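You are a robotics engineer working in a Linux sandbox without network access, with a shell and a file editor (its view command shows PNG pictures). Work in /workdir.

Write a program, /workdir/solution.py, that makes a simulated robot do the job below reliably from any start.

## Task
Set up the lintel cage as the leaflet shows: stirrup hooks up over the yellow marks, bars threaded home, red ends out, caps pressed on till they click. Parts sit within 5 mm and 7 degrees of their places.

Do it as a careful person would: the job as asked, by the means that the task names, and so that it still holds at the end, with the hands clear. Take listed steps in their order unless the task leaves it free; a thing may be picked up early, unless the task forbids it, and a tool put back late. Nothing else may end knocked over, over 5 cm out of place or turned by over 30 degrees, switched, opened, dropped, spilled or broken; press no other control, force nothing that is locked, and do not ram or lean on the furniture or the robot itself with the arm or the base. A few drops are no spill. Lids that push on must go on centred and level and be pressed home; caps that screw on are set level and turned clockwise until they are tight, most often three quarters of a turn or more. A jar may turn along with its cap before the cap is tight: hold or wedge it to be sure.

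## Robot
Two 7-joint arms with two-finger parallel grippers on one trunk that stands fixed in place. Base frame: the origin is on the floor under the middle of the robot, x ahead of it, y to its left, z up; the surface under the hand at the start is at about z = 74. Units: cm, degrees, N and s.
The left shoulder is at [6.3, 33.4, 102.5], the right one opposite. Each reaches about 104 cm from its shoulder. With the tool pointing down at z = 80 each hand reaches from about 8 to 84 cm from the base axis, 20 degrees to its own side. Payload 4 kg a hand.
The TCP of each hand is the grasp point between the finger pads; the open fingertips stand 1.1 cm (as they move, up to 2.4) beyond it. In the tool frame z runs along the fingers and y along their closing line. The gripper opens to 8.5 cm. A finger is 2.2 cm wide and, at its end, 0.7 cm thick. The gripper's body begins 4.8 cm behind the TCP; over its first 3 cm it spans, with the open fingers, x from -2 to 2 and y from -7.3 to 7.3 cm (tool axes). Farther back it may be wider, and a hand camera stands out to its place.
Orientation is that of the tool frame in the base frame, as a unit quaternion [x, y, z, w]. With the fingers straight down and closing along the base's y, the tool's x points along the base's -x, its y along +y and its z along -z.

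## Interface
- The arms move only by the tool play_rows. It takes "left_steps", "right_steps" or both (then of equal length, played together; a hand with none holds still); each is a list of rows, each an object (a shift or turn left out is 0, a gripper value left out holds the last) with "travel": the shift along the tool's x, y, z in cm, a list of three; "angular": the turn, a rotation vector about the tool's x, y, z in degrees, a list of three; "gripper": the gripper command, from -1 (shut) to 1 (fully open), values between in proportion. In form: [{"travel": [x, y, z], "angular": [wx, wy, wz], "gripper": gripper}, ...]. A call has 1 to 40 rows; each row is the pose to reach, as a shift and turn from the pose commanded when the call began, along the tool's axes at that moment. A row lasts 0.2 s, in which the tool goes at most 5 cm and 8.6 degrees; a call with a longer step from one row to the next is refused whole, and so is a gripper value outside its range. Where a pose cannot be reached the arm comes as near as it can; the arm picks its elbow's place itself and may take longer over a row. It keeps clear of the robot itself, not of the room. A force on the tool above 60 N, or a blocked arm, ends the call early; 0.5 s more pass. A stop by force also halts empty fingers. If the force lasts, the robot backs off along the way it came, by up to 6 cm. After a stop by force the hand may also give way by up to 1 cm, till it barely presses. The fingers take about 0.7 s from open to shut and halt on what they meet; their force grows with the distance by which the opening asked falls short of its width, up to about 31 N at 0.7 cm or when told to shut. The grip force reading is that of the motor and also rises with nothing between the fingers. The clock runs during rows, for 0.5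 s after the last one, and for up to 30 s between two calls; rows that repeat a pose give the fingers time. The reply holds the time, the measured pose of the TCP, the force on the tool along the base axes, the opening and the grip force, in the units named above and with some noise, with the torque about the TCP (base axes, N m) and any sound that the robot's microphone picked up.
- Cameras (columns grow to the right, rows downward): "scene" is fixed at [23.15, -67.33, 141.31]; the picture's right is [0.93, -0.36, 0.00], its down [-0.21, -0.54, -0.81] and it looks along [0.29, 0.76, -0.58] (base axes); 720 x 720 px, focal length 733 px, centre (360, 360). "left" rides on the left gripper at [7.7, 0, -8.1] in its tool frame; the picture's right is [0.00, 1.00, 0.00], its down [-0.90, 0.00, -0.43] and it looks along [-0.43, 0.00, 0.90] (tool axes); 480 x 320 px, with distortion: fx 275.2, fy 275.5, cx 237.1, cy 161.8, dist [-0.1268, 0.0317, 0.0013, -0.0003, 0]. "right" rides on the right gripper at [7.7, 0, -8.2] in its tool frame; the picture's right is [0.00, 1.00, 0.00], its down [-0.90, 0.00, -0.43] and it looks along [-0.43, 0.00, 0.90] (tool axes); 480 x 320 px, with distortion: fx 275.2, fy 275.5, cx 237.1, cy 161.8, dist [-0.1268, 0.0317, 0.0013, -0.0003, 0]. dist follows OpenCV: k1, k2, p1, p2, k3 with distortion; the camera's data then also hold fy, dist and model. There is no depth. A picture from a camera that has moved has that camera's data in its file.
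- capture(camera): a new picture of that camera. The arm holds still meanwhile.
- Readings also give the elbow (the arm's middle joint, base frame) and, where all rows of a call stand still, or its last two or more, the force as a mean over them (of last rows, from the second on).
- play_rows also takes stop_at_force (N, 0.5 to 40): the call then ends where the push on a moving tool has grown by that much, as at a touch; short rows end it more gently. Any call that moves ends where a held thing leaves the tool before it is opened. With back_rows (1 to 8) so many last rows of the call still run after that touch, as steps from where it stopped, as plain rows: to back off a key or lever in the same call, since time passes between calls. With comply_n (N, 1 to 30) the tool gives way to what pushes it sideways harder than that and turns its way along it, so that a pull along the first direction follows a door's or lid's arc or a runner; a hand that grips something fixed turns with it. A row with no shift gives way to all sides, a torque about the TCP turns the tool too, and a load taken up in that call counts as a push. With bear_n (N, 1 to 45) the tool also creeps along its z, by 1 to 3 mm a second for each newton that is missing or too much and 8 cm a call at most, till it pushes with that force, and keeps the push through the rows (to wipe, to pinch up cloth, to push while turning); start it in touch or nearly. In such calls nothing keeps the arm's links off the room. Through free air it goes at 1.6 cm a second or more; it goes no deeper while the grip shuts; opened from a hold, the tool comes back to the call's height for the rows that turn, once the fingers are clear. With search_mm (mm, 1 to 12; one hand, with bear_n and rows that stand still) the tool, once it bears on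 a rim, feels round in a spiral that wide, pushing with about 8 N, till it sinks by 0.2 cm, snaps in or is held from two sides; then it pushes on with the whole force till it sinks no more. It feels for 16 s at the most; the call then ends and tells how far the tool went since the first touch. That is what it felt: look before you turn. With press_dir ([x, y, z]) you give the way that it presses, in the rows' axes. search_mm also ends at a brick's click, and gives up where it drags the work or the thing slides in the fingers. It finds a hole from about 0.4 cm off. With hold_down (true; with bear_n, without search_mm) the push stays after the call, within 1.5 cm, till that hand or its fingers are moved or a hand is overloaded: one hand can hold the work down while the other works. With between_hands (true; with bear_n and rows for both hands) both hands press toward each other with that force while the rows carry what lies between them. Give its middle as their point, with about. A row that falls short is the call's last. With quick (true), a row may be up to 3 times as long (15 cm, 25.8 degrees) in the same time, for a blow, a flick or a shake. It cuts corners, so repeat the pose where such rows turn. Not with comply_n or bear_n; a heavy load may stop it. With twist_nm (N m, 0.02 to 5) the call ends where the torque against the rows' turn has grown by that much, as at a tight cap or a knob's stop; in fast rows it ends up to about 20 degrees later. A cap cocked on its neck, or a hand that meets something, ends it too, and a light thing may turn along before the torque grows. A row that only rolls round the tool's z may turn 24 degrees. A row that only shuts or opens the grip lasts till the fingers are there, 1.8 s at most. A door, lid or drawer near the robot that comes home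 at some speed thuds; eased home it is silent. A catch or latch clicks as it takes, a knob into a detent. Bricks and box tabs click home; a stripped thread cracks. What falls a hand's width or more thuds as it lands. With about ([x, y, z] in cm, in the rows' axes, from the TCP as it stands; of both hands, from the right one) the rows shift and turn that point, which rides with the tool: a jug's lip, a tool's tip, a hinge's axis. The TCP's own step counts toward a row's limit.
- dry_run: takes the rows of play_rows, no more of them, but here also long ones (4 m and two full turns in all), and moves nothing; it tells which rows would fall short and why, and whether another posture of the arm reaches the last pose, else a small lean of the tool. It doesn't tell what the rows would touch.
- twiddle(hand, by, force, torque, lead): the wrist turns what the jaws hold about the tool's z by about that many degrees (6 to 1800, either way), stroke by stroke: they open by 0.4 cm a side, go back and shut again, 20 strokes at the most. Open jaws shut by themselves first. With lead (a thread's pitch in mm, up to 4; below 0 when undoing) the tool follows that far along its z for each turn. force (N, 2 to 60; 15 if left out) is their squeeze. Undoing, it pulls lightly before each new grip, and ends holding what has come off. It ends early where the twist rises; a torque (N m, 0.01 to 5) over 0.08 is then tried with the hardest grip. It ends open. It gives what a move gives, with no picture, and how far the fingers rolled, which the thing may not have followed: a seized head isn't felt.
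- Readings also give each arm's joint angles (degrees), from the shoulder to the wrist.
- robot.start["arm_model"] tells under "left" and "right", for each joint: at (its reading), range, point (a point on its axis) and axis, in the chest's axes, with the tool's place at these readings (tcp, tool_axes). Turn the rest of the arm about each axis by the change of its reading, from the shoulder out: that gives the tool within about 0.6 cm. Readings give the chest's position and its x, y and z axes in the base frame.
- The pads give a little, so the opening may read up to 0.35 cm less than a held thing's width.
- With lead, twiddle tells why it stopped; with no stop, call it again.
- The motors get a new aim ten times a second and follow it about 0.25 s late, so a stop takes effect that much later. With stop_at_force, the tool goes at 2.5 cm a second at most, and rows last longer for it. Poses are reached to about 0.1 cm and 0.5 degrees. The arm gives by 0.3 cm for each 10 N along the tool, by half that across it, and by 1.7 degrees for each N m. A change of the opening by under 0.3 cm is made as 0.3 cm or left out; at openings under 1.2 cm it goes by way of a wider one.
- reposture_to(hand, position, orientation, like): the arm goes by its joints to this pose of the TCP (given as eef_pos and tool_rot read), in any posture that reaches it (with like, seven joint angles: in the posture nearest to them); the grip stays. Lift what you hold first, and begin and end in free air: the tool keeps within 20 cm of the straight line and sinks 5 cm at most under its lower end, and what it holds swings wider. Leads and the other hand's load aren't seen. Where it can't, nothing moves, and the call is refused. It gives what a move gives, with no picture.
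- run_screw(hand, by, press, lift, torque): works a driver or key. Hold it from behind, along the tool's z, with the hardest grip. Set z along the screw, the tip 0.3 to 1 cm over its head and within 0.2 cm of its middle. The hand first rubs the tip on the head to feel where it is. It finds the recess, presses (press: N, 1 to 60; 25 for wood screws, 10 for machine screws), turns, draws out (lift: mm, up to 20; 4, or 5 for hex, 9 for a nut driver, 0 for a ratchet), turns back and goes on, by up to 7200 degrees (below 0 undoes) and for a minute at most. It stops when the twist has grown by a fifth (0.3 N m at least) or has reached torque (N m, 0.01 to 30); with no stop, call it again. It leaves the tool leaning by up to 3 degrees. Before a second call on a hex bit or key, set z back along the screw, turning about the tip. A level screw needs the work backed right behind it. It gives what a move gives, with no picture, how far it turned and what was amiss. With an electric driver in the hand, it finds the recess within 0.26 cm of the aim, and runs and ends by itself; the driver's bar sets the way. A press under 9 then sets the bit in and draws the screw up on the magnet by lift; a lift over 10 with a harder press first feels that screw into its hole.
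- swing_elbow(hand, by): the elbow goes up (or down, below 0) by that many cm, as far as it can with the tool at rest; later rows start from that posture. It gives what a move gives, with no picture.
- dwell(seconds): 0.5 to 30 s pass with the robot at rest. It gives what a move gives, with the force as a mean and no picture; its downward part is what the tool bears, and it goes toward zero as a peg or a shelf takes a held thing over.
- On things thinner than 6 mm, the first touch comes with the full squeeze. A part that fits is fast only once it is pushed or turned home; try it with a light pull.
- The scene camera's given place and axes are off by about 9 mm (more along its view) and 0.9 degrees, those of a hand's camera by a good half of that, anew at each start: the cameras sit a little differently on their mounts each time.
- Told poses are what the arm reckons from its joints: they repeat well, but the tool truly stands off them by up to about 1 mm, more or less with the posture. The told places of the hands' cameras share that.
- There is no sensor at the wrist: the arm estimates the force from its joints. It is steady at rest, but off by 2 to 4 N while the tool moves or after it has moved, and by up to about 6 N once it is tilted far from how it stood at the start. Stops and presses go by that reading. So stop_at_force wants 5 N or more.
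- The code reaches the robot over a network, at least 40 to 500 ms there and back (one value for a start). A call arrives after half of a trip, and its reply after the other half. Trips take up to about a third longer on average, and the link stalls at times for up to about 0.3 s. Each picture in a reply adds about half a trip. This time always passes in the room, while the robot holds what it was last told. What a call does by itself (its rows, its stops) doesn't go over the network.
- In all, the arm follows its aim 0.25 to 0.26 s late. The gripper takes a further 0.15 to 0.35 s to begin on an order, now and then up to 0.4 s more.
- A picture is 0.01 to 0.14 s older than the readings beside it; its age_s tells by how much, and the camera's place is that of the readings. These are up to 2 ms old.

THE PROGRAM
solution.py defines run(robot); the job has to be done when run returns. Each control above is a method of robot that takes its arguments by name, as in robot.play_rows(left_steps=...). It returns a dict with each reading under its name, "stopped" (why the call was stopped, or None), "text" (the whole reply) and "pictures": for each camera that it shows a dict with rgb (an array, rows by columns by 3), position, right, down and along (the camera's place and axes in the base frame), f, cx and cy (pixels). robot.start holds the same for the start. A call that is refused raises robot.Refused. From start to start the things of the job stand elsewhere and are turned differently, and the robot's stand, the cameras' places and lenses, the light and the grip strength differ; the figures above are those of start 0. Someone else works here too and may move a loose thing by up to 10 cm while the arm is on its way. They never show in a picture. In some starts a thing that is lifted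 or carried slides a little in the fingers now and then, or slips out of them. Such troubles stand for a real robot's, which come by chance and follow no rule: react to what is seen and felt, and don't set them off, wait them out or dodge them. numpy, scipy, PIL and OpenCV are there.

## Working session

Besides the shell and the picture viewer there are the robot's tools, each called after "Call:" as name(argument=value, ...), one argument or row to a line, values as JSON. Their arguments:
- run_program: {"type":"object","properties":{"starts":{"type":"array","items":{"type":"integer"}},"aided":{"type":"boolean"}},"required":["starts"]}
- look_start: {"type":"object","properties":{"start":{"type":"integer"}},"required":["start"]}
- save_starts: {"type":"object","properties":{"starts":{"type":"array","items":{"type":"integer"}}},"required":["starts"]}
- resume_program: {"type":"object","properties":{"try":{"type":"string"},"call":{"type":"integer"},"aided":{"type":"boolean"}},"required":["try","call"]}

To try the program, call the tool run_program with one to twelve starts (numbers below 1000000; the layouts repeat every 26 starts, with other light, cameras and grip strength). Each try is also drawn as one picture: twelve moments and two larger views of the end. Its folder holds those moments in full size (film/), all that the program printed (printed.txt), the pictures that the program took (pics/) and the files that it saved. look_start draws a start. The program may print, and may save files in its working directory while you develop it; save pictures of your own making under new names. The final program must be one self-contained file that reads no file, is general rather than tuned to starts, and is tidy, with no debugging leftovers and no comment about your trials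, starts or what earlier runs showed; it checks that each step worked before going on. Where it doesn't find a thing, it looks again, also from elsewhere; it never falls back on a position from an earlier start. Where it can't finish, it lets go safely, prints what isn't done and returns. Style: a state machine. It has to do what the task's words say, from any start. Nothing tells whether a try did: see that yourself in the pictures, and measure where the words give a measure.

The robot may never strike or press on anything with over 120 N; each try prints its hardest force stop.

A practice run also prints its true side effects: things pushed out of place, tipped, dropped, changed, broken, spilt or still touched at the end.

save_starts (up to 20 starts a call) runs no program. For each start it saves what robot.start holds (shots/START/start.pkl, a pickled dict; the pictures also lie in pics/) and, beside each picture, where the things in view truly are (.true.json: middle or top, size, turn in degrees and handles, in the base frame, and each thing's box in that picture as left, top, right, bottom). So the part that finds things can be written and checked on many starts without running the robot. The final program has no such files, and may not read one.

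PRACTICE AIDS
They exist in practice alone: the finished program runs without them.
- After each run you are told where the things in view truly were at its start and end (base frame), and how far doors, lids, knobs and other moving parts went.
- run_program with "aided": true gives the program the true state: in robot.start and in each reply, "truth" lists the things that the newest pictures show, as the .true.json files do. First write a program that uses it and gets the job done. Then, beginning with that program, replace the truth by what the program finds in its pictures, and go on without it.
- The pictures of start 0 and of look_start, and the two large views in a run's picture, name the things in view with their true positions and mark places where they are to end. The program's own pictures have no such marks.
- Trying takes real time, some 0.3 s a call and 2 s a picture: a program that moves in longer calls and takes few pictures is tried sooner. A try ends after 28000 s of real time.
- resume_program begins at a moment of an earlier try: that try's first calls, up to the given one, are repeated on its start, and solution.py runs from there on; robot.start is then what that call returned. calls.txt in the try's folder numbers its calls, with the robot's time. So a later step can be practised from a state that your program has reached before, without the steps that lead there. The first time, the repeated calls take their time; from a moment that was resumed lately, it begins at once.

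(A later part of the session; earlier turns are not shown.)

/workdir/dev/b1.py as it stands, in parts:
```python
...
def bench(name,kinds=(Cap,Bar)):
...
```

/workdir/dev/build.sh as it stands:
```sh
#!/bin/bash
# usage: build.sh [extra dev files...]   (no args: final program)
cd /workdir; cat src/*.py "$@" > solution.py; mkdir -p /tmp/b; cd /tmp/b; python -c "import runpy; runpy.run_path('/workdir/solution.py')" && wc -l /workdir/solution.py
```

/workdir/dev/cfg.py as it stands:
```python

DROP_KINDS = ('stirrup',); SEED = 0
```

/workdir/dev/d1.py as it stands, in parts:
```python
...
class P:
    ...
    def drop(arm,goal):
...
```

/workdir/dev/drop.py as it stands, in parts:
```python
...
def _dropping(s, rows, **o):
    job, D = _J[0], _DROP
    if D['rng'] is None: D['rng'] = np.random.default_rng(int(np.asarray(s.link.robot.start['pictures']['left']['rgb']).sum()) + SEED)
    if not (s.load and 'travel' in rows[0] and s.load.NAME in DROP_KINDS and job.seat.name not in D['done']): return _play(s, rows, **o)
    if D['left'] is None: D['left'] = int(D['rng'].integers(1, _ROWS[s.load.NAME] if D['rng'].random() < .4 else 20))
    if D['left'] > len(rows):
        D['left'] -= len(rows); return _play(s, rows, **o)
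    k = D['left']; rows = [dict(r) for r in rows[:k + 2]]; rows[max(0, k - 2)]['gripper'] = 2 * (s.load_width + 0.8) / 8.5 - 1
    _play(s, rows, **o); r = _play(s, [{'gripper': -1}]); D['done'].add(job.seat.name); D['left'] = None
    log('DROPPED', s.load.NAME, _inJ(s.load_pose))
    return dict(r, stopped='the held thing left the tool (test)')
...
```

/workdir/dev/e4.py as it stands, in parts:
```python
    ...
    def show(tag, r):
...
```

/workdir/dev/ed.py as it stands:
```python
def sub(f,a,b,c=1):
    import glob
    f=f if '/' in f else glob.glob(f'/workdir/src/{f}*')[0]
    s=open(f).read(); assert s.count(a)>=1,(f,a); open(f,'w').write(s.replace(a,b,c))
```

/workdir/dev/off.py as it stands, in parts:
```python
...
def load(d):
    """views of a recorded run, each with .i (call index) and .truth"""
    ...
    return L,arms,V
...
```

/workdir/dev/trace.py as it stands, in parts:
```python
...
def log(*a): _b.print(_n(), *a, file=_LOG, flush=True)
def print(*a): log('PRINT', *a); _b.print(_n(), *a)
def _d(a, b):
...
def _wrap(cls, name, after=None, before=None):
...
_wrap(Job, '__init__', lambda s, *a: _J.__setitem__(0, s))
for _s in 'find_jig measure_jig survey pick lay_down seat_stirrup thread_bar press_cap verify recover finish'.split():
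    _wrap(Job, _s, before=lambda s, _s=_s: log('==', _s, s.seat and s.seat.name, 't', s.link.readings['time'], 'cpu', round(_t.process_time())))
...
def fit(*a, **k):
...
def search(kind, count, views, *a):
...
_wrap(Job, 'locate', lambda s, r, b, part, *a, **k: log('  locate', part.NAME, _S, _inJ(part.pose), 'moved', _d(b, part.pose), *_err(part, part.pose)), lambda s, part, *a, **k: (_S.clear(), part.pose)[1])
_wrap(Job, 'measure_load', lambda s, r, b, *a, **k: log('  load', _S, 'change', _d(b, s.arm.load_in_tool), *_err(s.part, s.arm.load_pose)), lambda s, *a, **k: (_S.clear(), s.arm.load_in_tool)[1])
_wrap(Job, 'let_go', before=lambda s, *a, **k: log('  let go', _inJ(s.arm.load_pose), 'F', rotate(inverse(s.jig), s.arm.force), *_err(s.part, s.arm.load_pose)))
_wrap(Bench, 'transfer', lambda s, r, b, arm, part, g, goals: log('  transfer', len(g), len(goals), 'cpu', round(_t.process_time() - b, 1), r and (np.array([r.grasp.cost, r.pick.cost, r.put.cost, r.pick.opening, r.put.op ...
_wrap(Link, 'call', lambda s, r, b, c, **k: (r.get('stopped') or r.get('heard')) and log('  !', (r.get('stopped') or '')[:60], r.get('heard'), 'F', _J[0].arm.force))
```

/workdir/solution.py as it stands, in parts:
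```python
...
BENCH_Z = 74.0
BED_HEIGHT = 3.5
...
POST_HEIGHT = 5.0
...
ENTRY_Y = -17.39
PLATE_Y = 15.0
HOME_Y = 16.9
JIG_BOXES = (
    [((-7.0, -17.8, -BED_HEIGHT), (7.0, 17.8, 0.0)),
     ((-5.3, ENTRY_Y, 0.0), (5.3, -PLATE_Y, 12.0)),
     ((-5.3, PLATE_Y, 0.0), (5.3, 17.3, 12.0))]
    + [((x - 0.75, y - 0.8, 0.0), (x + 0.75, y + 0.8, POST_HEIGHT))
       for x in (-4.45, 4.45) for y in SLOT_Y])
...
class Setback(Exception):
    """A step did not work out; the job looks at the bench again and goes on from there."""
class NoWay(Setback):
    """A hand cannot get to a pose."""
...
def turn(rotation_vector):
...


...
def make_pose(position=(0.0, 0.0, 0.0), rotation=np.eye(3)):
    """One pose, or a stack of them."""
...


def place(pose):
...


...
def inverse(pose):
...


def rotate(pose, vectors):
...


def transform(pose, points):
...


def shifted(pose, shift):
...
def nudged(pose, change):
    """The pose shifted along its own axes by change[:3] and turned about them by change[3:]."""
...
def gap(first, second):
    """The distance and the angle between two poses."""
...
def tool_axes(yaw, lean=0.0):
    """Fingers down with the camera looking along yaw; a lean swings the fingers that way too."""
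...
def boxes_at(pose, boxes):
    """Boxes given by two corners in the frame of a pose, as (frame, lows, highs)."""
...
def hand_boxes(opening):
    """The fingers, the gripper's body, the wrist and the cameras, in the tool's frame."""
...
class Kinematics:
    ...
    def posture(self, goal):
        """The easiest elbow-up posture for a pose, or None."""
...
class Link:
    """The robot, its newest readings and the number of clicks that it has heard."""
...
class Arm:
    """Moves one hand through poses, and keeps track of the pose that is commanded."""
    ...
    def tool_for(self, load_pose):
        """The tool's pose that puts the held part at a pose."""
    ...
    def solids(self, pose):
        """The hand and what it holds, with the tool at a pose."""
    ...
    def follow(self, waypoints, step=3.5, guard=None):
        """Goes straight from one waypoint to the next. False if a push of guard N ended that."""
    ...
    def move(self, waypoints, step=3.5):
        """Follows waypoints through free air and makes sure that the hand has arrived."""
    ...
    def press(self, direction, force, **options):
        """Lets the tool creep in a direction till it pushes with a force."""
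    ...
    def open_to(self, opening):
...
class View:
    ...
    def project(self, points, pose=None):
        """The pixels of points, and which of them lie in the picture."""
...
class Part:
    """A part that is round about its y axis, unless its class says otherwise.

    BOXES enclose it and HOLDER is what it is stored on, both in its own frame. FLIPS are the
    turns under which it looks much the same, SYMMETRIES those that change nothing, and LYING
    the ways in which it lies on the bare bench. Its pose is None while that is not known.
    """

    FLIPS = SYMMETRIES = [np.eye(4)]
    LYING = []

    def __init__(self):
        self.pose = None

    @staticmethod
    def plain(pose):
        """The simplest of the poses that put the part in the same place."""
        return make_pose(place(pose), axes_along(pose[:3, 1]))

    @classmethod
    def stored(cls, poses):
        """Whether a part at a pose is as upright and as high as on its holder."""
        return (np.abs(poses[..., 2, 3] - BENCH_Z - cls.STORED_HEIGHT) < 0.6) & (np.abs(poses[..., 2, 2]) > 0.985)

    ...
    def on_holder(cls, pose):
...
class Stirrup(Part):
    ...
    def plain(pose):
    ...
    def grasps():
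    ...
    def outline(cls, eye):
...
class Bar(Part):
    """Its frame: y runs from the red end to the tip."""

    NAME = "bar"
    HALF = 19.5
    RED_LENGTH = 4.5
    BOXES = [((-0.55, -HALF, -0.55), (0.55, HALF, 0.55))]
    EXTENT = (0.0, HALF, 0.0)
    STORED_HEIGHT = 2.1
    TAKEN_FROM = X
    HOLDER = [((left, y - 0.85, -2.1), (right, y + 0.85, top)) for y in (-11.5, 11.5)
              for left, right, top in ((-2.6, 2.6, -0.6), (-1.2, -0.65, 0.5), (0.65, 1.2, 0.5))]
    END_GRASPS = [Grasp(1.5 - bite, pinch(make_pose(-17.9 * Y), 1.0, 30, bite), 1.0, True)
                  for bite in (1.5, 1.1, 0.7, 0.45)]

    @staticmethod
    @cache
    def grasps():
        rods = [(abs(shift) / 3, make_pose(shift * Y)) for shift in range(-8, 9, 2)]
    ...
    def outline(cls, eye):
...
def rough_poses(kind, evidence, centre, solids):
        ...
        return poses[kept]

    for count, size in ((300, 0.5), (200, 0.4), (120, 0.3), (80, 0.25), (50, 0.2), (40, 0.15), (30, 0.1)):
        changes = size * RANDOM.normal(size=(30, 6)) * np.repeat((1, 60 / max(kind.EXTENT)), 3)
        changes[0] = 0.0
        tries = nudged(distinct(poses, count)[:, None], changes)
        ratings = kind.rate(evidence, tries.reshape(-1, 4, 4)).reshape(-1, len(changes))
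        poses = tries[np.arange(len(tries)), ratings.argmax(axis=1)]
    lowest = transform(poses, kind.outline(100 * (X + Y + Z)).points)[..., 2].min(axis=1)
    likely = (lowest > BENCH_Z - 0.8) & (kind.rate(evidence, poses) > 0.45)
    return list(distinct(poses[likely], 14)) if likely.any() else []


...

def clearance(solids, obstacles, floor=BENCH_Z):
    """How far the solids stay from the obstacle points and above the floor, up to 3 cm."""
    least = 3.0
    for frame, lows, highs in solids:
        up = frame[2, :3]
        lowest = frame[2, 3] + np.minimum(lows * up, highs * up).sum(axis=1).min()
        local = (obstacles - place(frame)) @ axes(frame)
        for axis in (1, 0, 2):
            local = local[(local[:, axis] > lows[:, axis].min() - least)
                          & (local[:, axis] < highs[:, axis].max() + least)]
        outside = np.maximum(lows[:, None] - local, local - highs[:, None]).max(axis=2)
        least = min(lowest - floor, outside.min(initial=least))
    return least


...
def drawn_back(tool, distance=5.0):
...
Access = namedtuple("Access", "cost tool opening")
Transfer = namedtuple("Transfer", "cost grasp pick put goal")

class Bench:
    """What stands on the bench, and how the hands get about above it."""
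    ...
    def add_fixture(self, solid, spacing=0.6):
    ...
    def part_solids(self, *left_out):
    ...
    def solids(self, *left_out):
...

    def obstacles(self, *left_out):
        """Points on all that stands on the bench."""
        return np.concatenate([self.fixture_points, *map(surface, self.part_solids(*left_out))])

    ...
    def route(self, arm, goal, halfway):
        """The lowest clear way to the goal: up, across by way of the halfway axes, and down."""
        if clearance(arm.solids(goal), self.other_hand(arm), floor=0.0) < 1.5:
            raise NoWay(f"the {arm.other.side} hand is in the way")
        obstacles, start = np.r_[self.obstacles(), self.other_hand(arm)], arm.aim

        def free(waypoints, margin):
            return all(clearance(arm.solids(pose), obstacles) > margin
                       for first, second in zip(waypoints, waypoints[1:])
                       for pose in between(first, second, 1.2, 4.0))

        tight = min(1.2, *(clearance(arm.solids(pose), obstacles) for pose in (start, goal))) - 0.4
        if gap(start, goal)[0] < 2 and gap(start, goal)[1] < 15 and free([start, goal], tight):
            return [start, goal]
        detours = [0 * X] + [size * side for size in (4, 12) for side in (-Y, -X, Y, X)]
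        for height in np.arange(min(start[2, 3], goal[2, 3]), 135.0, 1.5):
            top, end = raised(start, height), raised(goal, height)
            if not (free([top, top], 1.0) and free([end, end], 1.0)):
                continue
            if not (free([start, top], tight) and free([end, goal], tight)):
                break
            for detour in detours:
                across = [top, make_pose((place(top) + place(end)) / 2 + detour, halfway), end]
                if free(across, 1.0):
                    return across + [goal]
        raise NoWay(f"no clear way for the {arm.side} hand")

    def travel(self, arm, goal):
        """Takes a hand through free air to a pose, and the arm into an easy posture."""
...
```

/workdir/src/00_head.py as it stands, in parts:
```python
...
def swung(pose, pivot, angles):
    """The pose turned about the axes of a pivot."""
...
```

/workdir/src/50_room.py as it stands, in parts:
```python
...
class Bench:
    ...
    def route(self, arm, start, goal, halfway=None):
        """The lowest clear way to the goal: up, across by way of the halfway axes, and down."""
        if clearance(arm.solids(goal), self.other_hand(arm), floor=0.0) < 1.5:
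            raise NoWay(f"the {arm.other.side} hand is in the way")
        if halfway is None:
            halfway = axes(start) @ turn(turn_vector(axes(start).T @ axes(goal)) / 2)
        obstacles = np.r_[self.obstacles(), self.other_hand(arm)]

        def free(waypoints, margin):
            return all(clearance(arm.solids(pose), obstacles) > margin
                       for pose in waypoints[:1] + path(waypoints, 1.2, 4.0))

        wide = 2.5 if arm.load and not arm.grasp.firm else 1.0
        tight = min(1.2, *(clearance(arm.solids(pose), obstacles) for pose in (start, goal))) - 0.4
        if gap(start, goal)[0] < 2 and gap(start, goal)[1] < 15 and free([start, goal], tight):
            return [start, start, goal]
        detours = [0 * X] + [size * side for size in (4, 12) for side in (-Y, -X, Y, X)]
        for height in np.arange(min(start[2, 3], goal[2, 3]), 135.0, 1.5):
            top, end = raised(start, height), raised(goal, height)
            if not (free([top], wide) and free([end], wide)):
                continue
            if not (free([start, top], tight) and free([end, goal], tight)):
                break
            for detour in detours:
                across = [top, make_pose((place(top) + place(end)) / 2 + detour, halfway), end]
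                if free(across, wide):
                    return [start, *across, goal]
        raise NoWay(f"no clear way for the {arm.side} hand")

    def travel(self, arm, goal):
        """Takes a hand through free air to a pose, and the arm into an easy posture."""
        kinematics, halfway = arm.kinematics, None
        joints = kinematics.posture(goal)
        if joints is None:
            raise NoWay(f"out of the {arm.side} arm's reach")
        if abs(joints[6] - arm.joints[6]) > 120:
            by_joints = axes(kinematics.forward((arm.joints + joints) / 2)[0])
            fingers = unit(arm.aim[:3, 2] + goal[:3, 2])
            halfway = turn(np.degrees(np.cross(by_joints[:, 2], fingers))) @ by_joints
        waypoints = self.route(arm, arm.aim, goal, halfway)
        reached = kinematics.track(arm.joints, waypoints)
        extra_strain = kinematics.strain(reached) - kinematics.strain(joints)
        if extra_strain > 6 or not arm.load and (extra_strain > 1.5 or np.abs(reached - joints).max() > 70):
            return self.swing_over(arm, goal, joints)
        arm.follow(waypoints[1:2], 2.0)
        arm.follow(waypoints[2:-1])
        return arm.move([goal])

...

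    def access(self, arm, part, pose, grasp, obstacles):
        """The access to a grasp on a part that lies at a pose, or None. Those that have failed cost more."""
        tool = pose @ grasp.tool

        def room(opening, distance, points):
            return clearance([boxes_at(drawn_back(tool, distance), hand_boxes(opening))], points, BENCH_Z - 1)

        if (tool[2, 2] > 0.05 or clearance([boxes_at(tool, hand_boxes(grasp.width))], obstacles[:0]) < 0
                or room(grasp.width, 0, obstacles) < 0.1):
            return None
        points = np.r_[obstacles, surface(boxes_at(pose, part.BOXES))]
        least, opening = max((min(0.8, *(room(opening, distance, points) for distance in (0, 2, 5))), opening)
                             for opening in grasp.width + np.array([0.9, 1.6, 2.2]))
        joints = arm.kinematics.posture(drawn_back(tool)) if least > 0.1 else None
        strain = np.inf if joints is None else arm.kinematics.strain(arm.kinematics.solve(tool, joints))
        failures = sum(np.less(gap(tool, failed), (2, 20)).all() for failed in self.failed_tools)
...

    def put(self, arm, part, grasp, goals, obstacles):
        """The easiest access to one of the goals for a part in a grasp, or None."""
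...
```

```bash
cd /workdir && python - <<'E'
exec(open('/workdir/dev/ed.py').read())
sub('50','return [start, start, goal]','return [start, goal]')
sub('50','''        if extra_strain > 6 or not arm.load and (extra_strain > 1.5 or np.abs(reached - joints).max() > 70):
''','''        awkward = extra_strain > 6 if arm.load else extra_strain > 1.5 or np.abs(reached - joints).max() > 70
        if awkward and len(waypoints) > 2:
''')
E
cat >> dev/ed.py <<'E'
def block(f,a,b,new):
    import glob
    f=f if '/' in f else glob.glob(f'/workdir/src/{f}*')[0]; s=open(f).read(); i=s.index(a); j=s.index(b,i) if b else len(s); open(f,'w').write(s[:i]+new+s[j:])
E
{ cat <<'E'
# ------------------------------------------------------------------------------ the job

class Seat:
    """Where one part belongs, and the part that sits there once the step is done.

    The sag is the angle by which a bar droops before the end plate bears its tip.
    """

    def __init__(self, name, kind, pose, sag=0.0):
        self.name, self.kind, self.pose, self.sag = name, kind, pose, sag
        self.part = None
        self.tries = 0

    def along(self, distance):
        return shifted(self.pose, distance * self.pose[:3, 1])

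    def slanted(self, distance, pitch, yaw):
        """A bar's pose on its way in, swung about its bearing in the entry plate."""
        pitch += np.interp(distance, (-4.5, -3.0), (0.0, self.sag))
        return swung(self.along(distance), self.along(Bar.HALF - HOME_Y - PLATE_Y), (pitch, 0, yaw))

    def offset(self, pose):
        return transform(inverse(self.pose), place(pose))

    def holds(self, pose):
        distance, angle = gap(self.pose, self.kind.plain(pose))
        return distance < (0.6 if self.kind is Bar else 0.4) and angle < 5

    def entered_by(self, pose):
        """Whether a bar at a pose has its tip in this seat's hole, or a cap is on its bar."""
        if self.kind is Bar:
            hole = transform(inverse(pose), place(self.along(Bar.HALF + ENTRY_Y + 0.8 - HOME_Y)))
            return np.hypot(hole[0], hole[2]) < 1 and hole[1] < Bar.HALF
        return self.kind is Cap and np.linalg.norm(self.offset(pose)) < 1.5

    def goal_from(self, pose):
        """How far one grip takes a part that is at a pose; a bar needs two."""
        return self.along(-14) if self.kind is Bar and not self.entered_by(pose) else self.pose


class Job:
    """The state machine. Each state is a method that returns the next one."""

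    PATIENCE = 30
    TRIES_PER_SEAT = 10
    TRIES_PER_GRIP = 3
    # In the jig's frame: where a camera goes relative to what it looks at, where idle hands wait,
    # and where the bench is bare.
    ALL_ROUND = [(-14, -18, 26), (10, -17, 27), (0, 0, 33), (10, 17, 27), (-14, 18, 26), (-21, 2, 25),
                 (-3, -20, 26), (-3, 20, 26), (-9, 0, 30)]
    WATCH_FROM = {Stirrup: [(-14, -28, 17), (-22, -24, 22), (-4, -32, 24), (-30, -14, 26)],
                  Bar: [(-26, 6, 19), (-20, 20, 24), (-10, 30, 28), (-28, 0, 28)],
                  Cap: [(-22, 6, 11), (-26, 6, 19), (-20, 20, 24), (-10, 30, 28), (-28, 0, 28)]}
    PARKING = {"left": (-16, 32, 32), "right": (-16, -50, 32)}
    BARE_SPOTS = {"left": [(-8, 27), (-2, 27), (-14, 27)], "right": [(0, -34), (0, -44)]}
    # How near to the entry plate the TCP may come, as y in the jig's frame.
    PUSH_LIMIT = -20.7
    # The pitches and yaws at which a bar is tried if it snags, and the forces for pressing a cap.
    SLANTS = [(0, 0), (1.2, 0), (-1.2, 0), (0, 0.8), (0, -0.8), (2.4, 0)]
    CAP_FORCES = (16, 23, 30, 36, 42)

    def __init__(self, robot):
        self.link = Link(robot)
        self.left, self.right = Arm(self.link, "left"), Arm(self.link, "right")
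        self.left.other, self.right.other = self.right, self.left
        self.bench = Bench()
        self.jig = None
        self.seats = []
        self.holders = {Stirrup: [], Bar: [], Cap: []}
        self.arm = self.left
        self.seat = self.part = self.access = self.trouble_spot = None
        self.mishaps = 0

    def run(self):
        state, setbacks = self.find_jig, 0
        while state and setbacks < self.PATIENCE:
            try:
                state = state()
            except Setback as setback:
                print(f"{state.__name__}: {setback}")
                state, setbacks = self.recover, setbacks + 1
        self.finish()

    # Helpers

    def set_jig(self, jig):
        """Starts the bench anew, with the jig and the leaflet's stand behind it."""
        self.jig, self.bench = jig, Bench()
        self.bench.add_fixture(boxes_at(jig, JIG_BOXES))
        stand = nudged(jig, (13, 0, -BED_HEIGHT, 0, 35, 0))
        self.bench.add_fixture(boxes_at(stand, [((0, -46, 0), (0.5, 18, 33))]), 1.5)

    def look(self, arm, target, offsets, most=None):
        return self.bench.look(arm, target, rotate(self.jig, offsets), most)

    def park(self, arm):
        position = transform(self.jig, self.PARKING[arm.side])
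        self.bench.travel(arm, make_pose(position, tool_axes(180 if arm is self.left else 90)))

    def go(self, tool):
        """Takes the working hand to a pose; the other hand makes way if it has to."""
        try:
            self.bench.travel(self.arm, tool)
        except NoWay:
            self.park(self.arm.other)
            self.bench.travel(self.arm, tool)

    def loose_parts(self, kind):
        seated = [seat.part for seat in self.seats]
        return [part for part in self.bench.parts if type(part) is kind and part not in seated]

    def vacant_holders(self, part):
        others = self.bench.part_points(part)
        return [nudged(holder, (0, 0, 0, 0, 0, yaw)) for holder in self.holders[type(part)]
                for yaw in ((0, 180) if type(part) is Stirrup else (0,))
                if clearance([boxes_at(holder, part.BOXES)], others) > 0.4]

    def way_to_take(self, part, last_resort):
        """An access that takes a part straight to the seat, else to a holder, else just off its place."""
        seat, pick = self.seat, partial(self.bench.pick, self.arm, part)
        firm, goals = [grasp for grasp in part.grasps() if grasp.firm], [seat.goal_from(part.pose)]
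        access = seat.kind is Bar and seat.entered_by(part.pose) and pick(Bar.END_GRASPS, goals) or pick(firm, goals)
        if not access and (last_resort or not part.stored(part.pose)):
            goals = self.vacant_holders(part) + (goals if seat.kind is Stirrup else [])
            access = pick(part.grasps(), goals)
        return pick(part.grasps()) if last_resort and not access else access

    def way_to_put(self, goals):
        return self.bench.put(self.arm, self.part, self.arm.grasp, goals, self.bench.obstacles(self.part))

    def check_grip(self):
        if not self.arm.holding:
            raise Setback(f"the {self.part.NAME} is not in the fingers")

    def measure_load(self, target):
        """Finds out with both cameras how the part sits in the fingers, in which it may have slid."""
        arm, kind = self.arm, self.seat.kind
        views = self.look(arm.other, target, self.WATCH_FROM[kind], 1) + [arm.look()]
        self.check_grip()
        rod, pose, share = arm.pose @ arm.grasp.rod, None, 0.0
        for slip in kind.SLIPS:
            result = fit(kind, swung(arm.load_pose, rod, slip), views, self.bench.solids(),
                         (0.1, 1, 1, 15, 2 if arm.grasp.firm else 15, 2), pivot=rod)
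            pose, share = max((pose, share), result, key=lambda result: result[1])
            if share > 0.7:
                break
        if share < kind.LEAST_SHARE:
            raise Setback(f"the {kind.NAME} does not show where the fingers should hold it")
        arm.grasp = arm.grasp._replace(tool=inverse(pose) @ arm.pose)

    def bring_to(self, pose, target):
        """Carries the part to a pose, and corrects for the way it then sits in the fingers."""
        self.go(self.arm.tool_for(pose))
        for _ in range(3):
            self.measure_load(target)
            distance, angle = gap(self.arm.load_pose, pose)
            self.go(self.arm.tool_for(pose))
            if distance < 0.6 and angle < 3:
                break

    def lower_to(self, pose, height):
        """Lowers the part from a height above a pose till it rests there."""
        arm, above = self.arm, shifted(pose, height * Z)
        self.bring_to(above, place(above) - 2 * Z)
        arm.follow([arm.tool_for(pose)], 0.5, guard=10)
        self.check_grip()
        if gap(arm.load_pose, pose)[0] > 0.5:
            arm.move([arm.tool_for(above)], 1.5)
            raise Setback(f"the {self.part.NAME} does not go all the way down")

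    def let_go(self, opening):
        arm = self.arm
        self.part.pose, arm.load = self.part.plain(arm.load_pose), None
        arm.open_to(opening)
        arm.move([drawn_back(arm.aim)], 2.0)

    def lose_track(self, pose):
        """Marks the part as one that has to be looked for, beginning near a pose."""
        self.trouble_spot, self.part.pose = place(pose), None

    def locate(self, part, views, spread=(1, 1, 1, 20, 20, 20)):
        """Updates the pose of a part that should be about where it was. False if it does not show."""
        pose, share = fit(type(part), part.pose, views, self.bench.solids(part), spread)
        if share > part.LEAST_SHARE:
            part.pose = pose
        return share > part.LEAST_SHARE

    def take_stock(self, kind, views, centre):
        """Checks the known parts of a kind that are in view, and searches for the missing ones."""
        def gone(part):
            in_view = part.pose is not None and sum(view.project(place(part.pose))[1] for view in views) >= 3
            return in_view and not self.locate(part, views)

        for part in filter(gone, self.loose_parts(kind)):
            part.pose = None
        for seat in self.seats:
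            if seat.kind is kind is Stirrup and seat.part and (gone(seat.part) or not seat.holds(seat.part.pose)):
                seat.part.pose = seat.part = None
        lost = [part for part in self.loose_parts(kind) if part.pose is None]
        known = [part.pose for part in self.bench.parts if type(part) is kind and part.pose is not None]
        found = search(kind, len(lost), views, centre, self.bench.solids(), known)
        for part, pose in zip(lost, found):
            part.pose = pose
        for part in lost[:len(found)]:
            self.locate(part, views)
            if self.seat is None and kind.stored(part.pose):
                self.holders[kind].append(kind.on_holder(part.pose))
                self.bench.add_fixture(boxes_at(self.holders[kind][-1], kind.HOLDER))

    # States

E
cat /tmp/fj.txt; echo; cat /tmp/mj.txt; cat <<'E'

    def survey(self):
        """Looks all round for the parts whose place is not known."""
        for arm, kinds, spots in (
                (self.right, (Bar, Cap), [(-6, -38), (2, -24), (2, -54), (-16, -18), (8, -8), (-18, -56)]),
                (self.left, (Stirrup,), [(-16, 3), (-2, 0), (-12, -14), (-12, 20), (9, 8), (9, -14)])):
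            centres = [transform(self.jig, (x, y, 0)) for x, y in spots]
            if arm is self.arm and self.trouble_spot is not None:
                centres.insert(0, np.r_[(centres[0] + 2 * self.trouble_spot)[:2] / 3, self.jig[2, 3]])
            for centre in centres:
                if all(part.pose is not None for kind in kinds for part in self.loose_parts(kind)):
                    break
                self.park(arm.other)
                views = self.look(arm, centre, np.multiply(self.ALL_ROUND, 1.2 if Bar in kinds else 1.0), 6)
                for kind in kinds:
                    self.take_stock(kind, views, centre)
        self.trouble_spot = None
        return self.choose

    def choose(self):
        """Takes the next step of the leaflet, a part for it, and a way to take hold of that part."""
        self.seat = seat = next((seat for seat in self.seats if seat.part is None), None)
        if seat is None or seat.tries >= self.TRIES_PER_SEAT:
            return None
        if seat.tries == 0:
            self.link.clicked = False
        seat.tries += 1
        self.arm, self.part = self.left if seat.kind is Stirrup else self.right, None
        parts = [part for part in self.loose_parts(seat.kind) if part.pose is not None]
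        parts.sort(key=lambda part: (not seat.holds(part.pose), not seat.entered_by(part.pose), part.stored(part.pose),
                                     -place(part.pose) @ rotate(self.jig, part.TAKEN_FROM)))
        if not parts:
            raise Setback(f"no {seat.kind.NAME} shows")
        if seat.holds(parts[0].pose) and (seat.kind is not Cap or self.link.clicked):
            seat.part = parts[0]
            return self.choose
        for last_resort, part in itertools.product((False, True), parts):
            access = self.way_to_take(part, last_resort)
            if access:
                self.part, self.access = part, access
                return self.pick
        for part in parts:
            part.pose = None
        raise Setback(f"there is no way to take hold of a {seat.kind.NAME}")

    def pick(self):
        """Goes to the part, makes sure that it is still there, and takes hold of it."""
        arm, part, access = self.arm, self.part, self.access
        tool_in_part = inverse(part.pose) @ access.tool
        self.go(drawn_back(access.tool))
        if not self.locate(part, [arm.look()], (0.4, 0.4, 0.2, 2, 2, 2)):
            raise Setback(f"the {part.NAME} is no longer where it was")
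        tool = part.pose @ tool_in_part
        arm.open_to(access.opening)
        arm.follow([drawn_back(tool, 4.0), tool], 0.5, guard=10)
        if gap(arm.pose, tool)[0] > 0.5:
            raise Setback(f"something is in the way of the {part.NAME}")
        arm.open_to(0.0)
        if abs(arm.opening - access.grasp.width) > 0.3:
            raise Setback(f"the fingers did not close on the {part.NAME} as they should")
        arm.load, arm.grasp, part.pose, self.mishaps = part, access.grasp, None, 0
        return self.deliver if arm.grasp.firm else self.lift

    def lift(self):
        """Lifts a part that is in a makeshift grip, and looks how it has settled in the fingers."""
        arm = self.arm
        if not arm.follow([shifted(arm.aim, 9 * Z)], 0.5, guard=12):
            raise Setback(f"the {self.part.NAME} is caught on something")
        self.measure_load(place(arm.load_pose))
        return self.deliver

    def deliver(self):
        """Decides where the part can go with the grip that the hand has on it."""
        arm, seat = self.arm, self.seat
        fitting = {Stirrup: self.seat_stirrup, Bar: self.thread_bar, Cap: self.press_cap}[seat.kind]
        if seat.entered_by(arm.load_pose):
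            return fitting if self.mishaps < self.TRIES_PER_GRIP else self.withdraw
        choices = []
        if self.mishaps < self.TRIES_PER_GRIP and (arm.grasp.firm or seat.kind is Stirrup):
            choices.append((fitting, [seat.goal_from(arm.load_pose)]))
        if self.mishaps < self.TRIES_PER_GRIP + 2:
            choices.append((self.lay_down, self.vacant_holders(self.part)))
        for state, goals in choices:
            access = self.way_to_put(goals)
            if access:
                self.access = access
                return state
        return self.set_down

    def seat_stirrup(self):
        """Lowers the stirrup between its posts."""
        self.lower_to(self.seat.pose, POST_HEIGHT + 1.5)
        self.let_go(self.access.opening)
        return self.verify

    def thread_bar(self):
        """Pushes the bar in as far as this grip allows, and wiggles it where it snags."""
        arm, seat = self.arm, self.seat
        if not seat.entered_by(arm.load_pose):
            ready = seat.along(ENTRY_Y - 1.8 - HOME_Y)
            self.bring_to(ready, transform(ready, (Bar.HALF - 2) * Y))
        elif self.mishaps:
            self.measure_load(transform(arm.load_pose, (Bar.HALF - 6) * Y))
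        overshoot = transform(inverse(self.jig), place(arm.tool_for(seat.pose)))[1] - self.PUSH_LIMIT
        depth = -overshoot if overshoot > 1 else 0.0
        for slant in self.SLANTS:
            way = np.arange(depth or 2.0, seat.offset(arm.load_pose)[1], -0.5)[::-1]
            arm.follow([arm.tool_for(seat.slanted(distance, *slant)) for distance in way], 0.6, guard=12)
            self.check_grip()
            reached = seat.offset(arm.load_pose)[1]
            if reached > depth - 0.9:
                arm.follow([arm.tool_for(seat.along(reached + 0.2))], 0.5)
                self.let_go(self.access.opening)
                return self.choose if depth else self.verify
            entered = seat.entered_by(arm.load_pose)
            arm.follow([arm.tool_for(seat.along(reached - 2.0))], 0.5)
            if not entered:
                break
        raise Setback("the bar has run against something")

    def press_cap(self):
        """Slides the cap onto the bar's end and presses harder and harder till it clicks."""
        arm, seat, onward = self.arm, self.seat, self.seat.pose[:3, 1]
        if not seat.entered_by(arm.load_pose):
            distance = min(4.0, gap(arm.load_pose, seat.pose)[0])
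            self.bring_to(seat.along(-distance), place(seat.along(-2.0)))
        arm.follow([arm.tool_for(seat.pose)], 0.3, guard=10)
        self.check_grip()
        if not seat.entered_by(arm.load_pose):
            arm.press(onward, 10, search_mm=5)
        if not seat.entered_by(arm.load_pose):
            arm.move([arm.tool_for(seat.along(-3.2))], 1.0)
            raise Setback("the cap does not slide onto the bar")
        for force in self.CAP_FORCES:
            if not self.link.clicked:
                self.check_grip()
                arm.press(onward, force, comply_n=3)
        arm.press(onward, 3, comply_n=3)
        self.let_go(self.access.opening)
        if not self.link.clicked:
            raise Setback("the cap has not clicked")
        return self.verify

    def verify(self):
        """Looks whether the part sits in its place now that the hand is off it."""
        views = [self.arm.look(), self.arm.other.look()]
        if not (self.locate(self.part, views, (0.4, 0.4, 0.4, 5, 5, 5)) and self.seat.holds(self.part.pose)):
            raise Setback(f"the {self.seat.name} does not sit in its place")
        self.seat.part = self.part
        return self.choose

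    def withdraw(self):
        """Draws out a bar that would not stay in its hole alone, or else lets go of the part where it is."""
        arm, seat = self.arm, self.seat
        if seat.offset(arm.load_pose)[1] < Bar.HALF - HOME_Y + ENTRY_Y:
            arm.move([arm.tool_for(seat.along(ENTRY_Y - 2.5 - HOME_Y))], 1.0)
            return self.deliver
        self.let_go(self.access.opening)
        self.lose_track(self.part.pose)
        return self.survey

    def lay_down(self):
        """Puts the part on a holder, from where it can be taken with a better grip."""
        self.lower_to(self.access.pose, 4.5)
        self.let_go(self.access.opening)
        self.lose_track(self.part.pose)
        return self.survey

    def set_down(self):
        """Lowers the part onto a bare spot of the bench, as flat as it will go."""
        arm = self.arm
        spots = transform(self.jig, [(x, y, -BED_HEIGHT) for x, y in self.BARE_SPOTS[arm.side]])
        self.go(self.bench.over_spot(arm, spots))
        room = lowest(boxes_at(arm.aim, hand_boxes(arm.opening))) - BENCH_Z
        arm.follow([shifted(arm.aim, -room * Z)], 0.4, guard=8)
        self.let_go(arm.grasp.width + 2)
        self.lose_track(self.part.pose)
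        return self.survey

    def recover(self):
        """Goes on with what is still in the hand; else backs off and takes stock."""
        arm, part = self.arm, self.part
        if not self.seats:
            return self.find_jig
        if part is None or part.pose is None and not arm.load:
            return self.survey
        self.bench.failed_tools.append(self.access.tool)
        if arm.holding:
            self.mishaps += 1
            return self.deliver
        self.lose_track(arm.load_pose if arm.load else part.pose)
        arm.load = None
        if arm.opening < self.access.opening - 0.3:
            arm.open_to(self.access.opening)
        arm.follow([drawn_back(arm.aim)], 2.0)
        return self.survey

    def finish(self):
        """Sets down what is still held, takes the hands away and tells what is not done."""
        arm = self.arm
        with suppress(Setback):
            if arm.holding and self.seat.entered_by(arm.load_pose):
                self.withdraw()
            if arm.holding:
                self.set_down()
        with suppress(Setback):
            if arm.load:
                self.let_go(self.access.opening)
        for hand in (arm, arm.other) if self.jig is not None else ():
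            with suppress(Setback):
                self.park(hand)
        undone = [seat.name for seat in self.seats if seat.part is None] if self.seats else ["the whole cage"]
        print("Not done: " + ", ".join(undone) if undone else "The cage is set up.")


def run(robot):
    Job(robot).run()
E
} > src/60_job.py
python - <<'E'
exec(open('/workdir/dev/ed.py').read())
sub('50','''def clearance(solids''','''def lowest(solid):
    frame, lows, highs = solid
    return frame[2, 3] + np.minimum(lows * frame[2, :3], highs * frame[2, :3]).sum(axis=1).min()


def clearance(solids''')
sub('50','''    least = 3.0
    for frame, lows, highs in solids:
        up = frame[2, :3]
        lowest = frame[2, 3] + np.minimum(lows * up, highs * up).sum(axis=1).min()
''','''    least = min(3.0, min(map(lowest, solids)) - floor)
    for frame, lows, highs in solids:
''')
sub('50','least = min(lowest - floor, outside.min(initial=least))','least = outside.min(initial=least)')
sub('45','''    lowest = transform(poses, kind.outline(100 * (X + Y + Z)).points)[..., 2].min(axis=1)
    likely = (lowest >''','''    bottoms = transform(poses, kind.outline(100 * (X + Y + Z)).points)[..., 2].min(axis=1)
    likely = (bottoms >''')
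block('50','    def obstacles(self','    @staticmethod\n    def other_hand','''    def part_points(self, *left_out):
        return np.concatenate([np.zeros((0, 3)), *map(surface, self.part_solids(*left_out))])

    def obstacles(self, *left_out):
        """Points on all that stands on the bench."""
        return np.r_[self.fixture_points, self.part_points(*left_out)]

''')
sub('50','''    def access(self, arm''','''    def over_spot(self, arm, spots):
        """A tool pose that holds the arm's load as flat as it can, just above one of the spots."""
        obstacles, choices = self.obstacles(), []
        for spot, yaw, tilt in itertools.product(spots, range(0, 360, 15), (0 * X, X, -X, Y, -Y)):
            tool = make_pose(rotation=tool_axes(yaw) @ turn(30 * tilt))
            middle, height = transform(tool, place(inverse(arm.grasp.tool))), 2.5 - min(map(lowest, arm.solids(tool)))
            choices.append((middle[2] + height + gap(arm.aim, tool)[1] / 90,
                            shifted(tool, spot - middle * (X + Y) + height * Z)))
        for _, tool in sorted(choices, key=lambda choice: choice[0]):
            if (clearance(arm.solids(shifted(tool, -2.5 * Z)), obstacles, floor=0.0) > 1.5
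                    and arm.kinematics.posture(tool) is not None):
                return tool
        raise NoWay(f"there is no room to set the {arm.load.NAME} down")

    def access(self, arm''')
sub('40','''    FLIPS = SYMMETRIES = [np.eye(4)]
''','''    FLIPS = SYMMETRIES = [np.eye(4)]
    LEAST_SHARE = 0.5
''')
sub('40','''    EXTENT = (0.0, HALF, 0.0)
    STORED_HEIGHT = 2.1
''','''    EXTENT = (0.0, HALF, 0.0)
    LEAST_SHARE = 0.35
    STORED_HEIGHT = 2.1
''')
f='/workdir/dev/trace.py'
sub(f,'pick lay_down','pick lift withdraw set_down lay_down')
sub(f,'_d(b, s.arm.load_in_tool)','_d(inverse(b), inverse(s.arm.grasp.tool))')
sub(f,"log('  load', _S,","log('  load', [max(_S)], len(_S),")
sub(f,'s.arm.load_in_tool)[1]','s.arm.grasp.tool)[1]')
block(f,"_wrap(Bench, 'transfer'","_wrap(Link",'''_wrap(Bench, 'pick', lambda s, r, b, arm, part, g, goals=(): (not r or not r.grasp.firm) and log('  plan', len(g), len(goals), 'cpu', round(_t.process_time() - b, 1), *(r and (np.array([r.grasp.cost, r.cost, r.opening]), place(r.grasp.tool), r.tool[:3, 2]) or [None])), lambda *a: _t.process_time())
''')
sub('/workdir/dev/drop.py','s.load_width','s.grasp.width')
sub('/workdir/dev/snap.py',' Transfer','')
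E
dev/build.sh dev/trace.py dev/drop.py dev/cfg.py dev/rec.py; python -m pyflakes solution.py 2>&1 | head
cat > dev/lg.sh <<'E'
#!/bin/bash
# lg.sh run_dir from to : the notable lines of a trace log
awk -v a=${2:-0} -v b=${3:-99999} '$1>=a && $1<=b' /workdir/runs/$1/log.txt | grep -v "locate stirrup.*err.* [0-2]$" | grep -v "== recover\|== survey\|== verify\|(test)\|search [a-z]* 0 0\|plan [0-9]* 1 .*None" | sed 's/array//g; s/moved \[[^]]*\]//; s/  */ /g; s/ t [0-9.]* cpu [0-9]*//' | cut -c1-170
E
chmod +x dev/lg.sh
```

```text
1940 /workdir/solution.py
python3.13: No module named pyflakes
```

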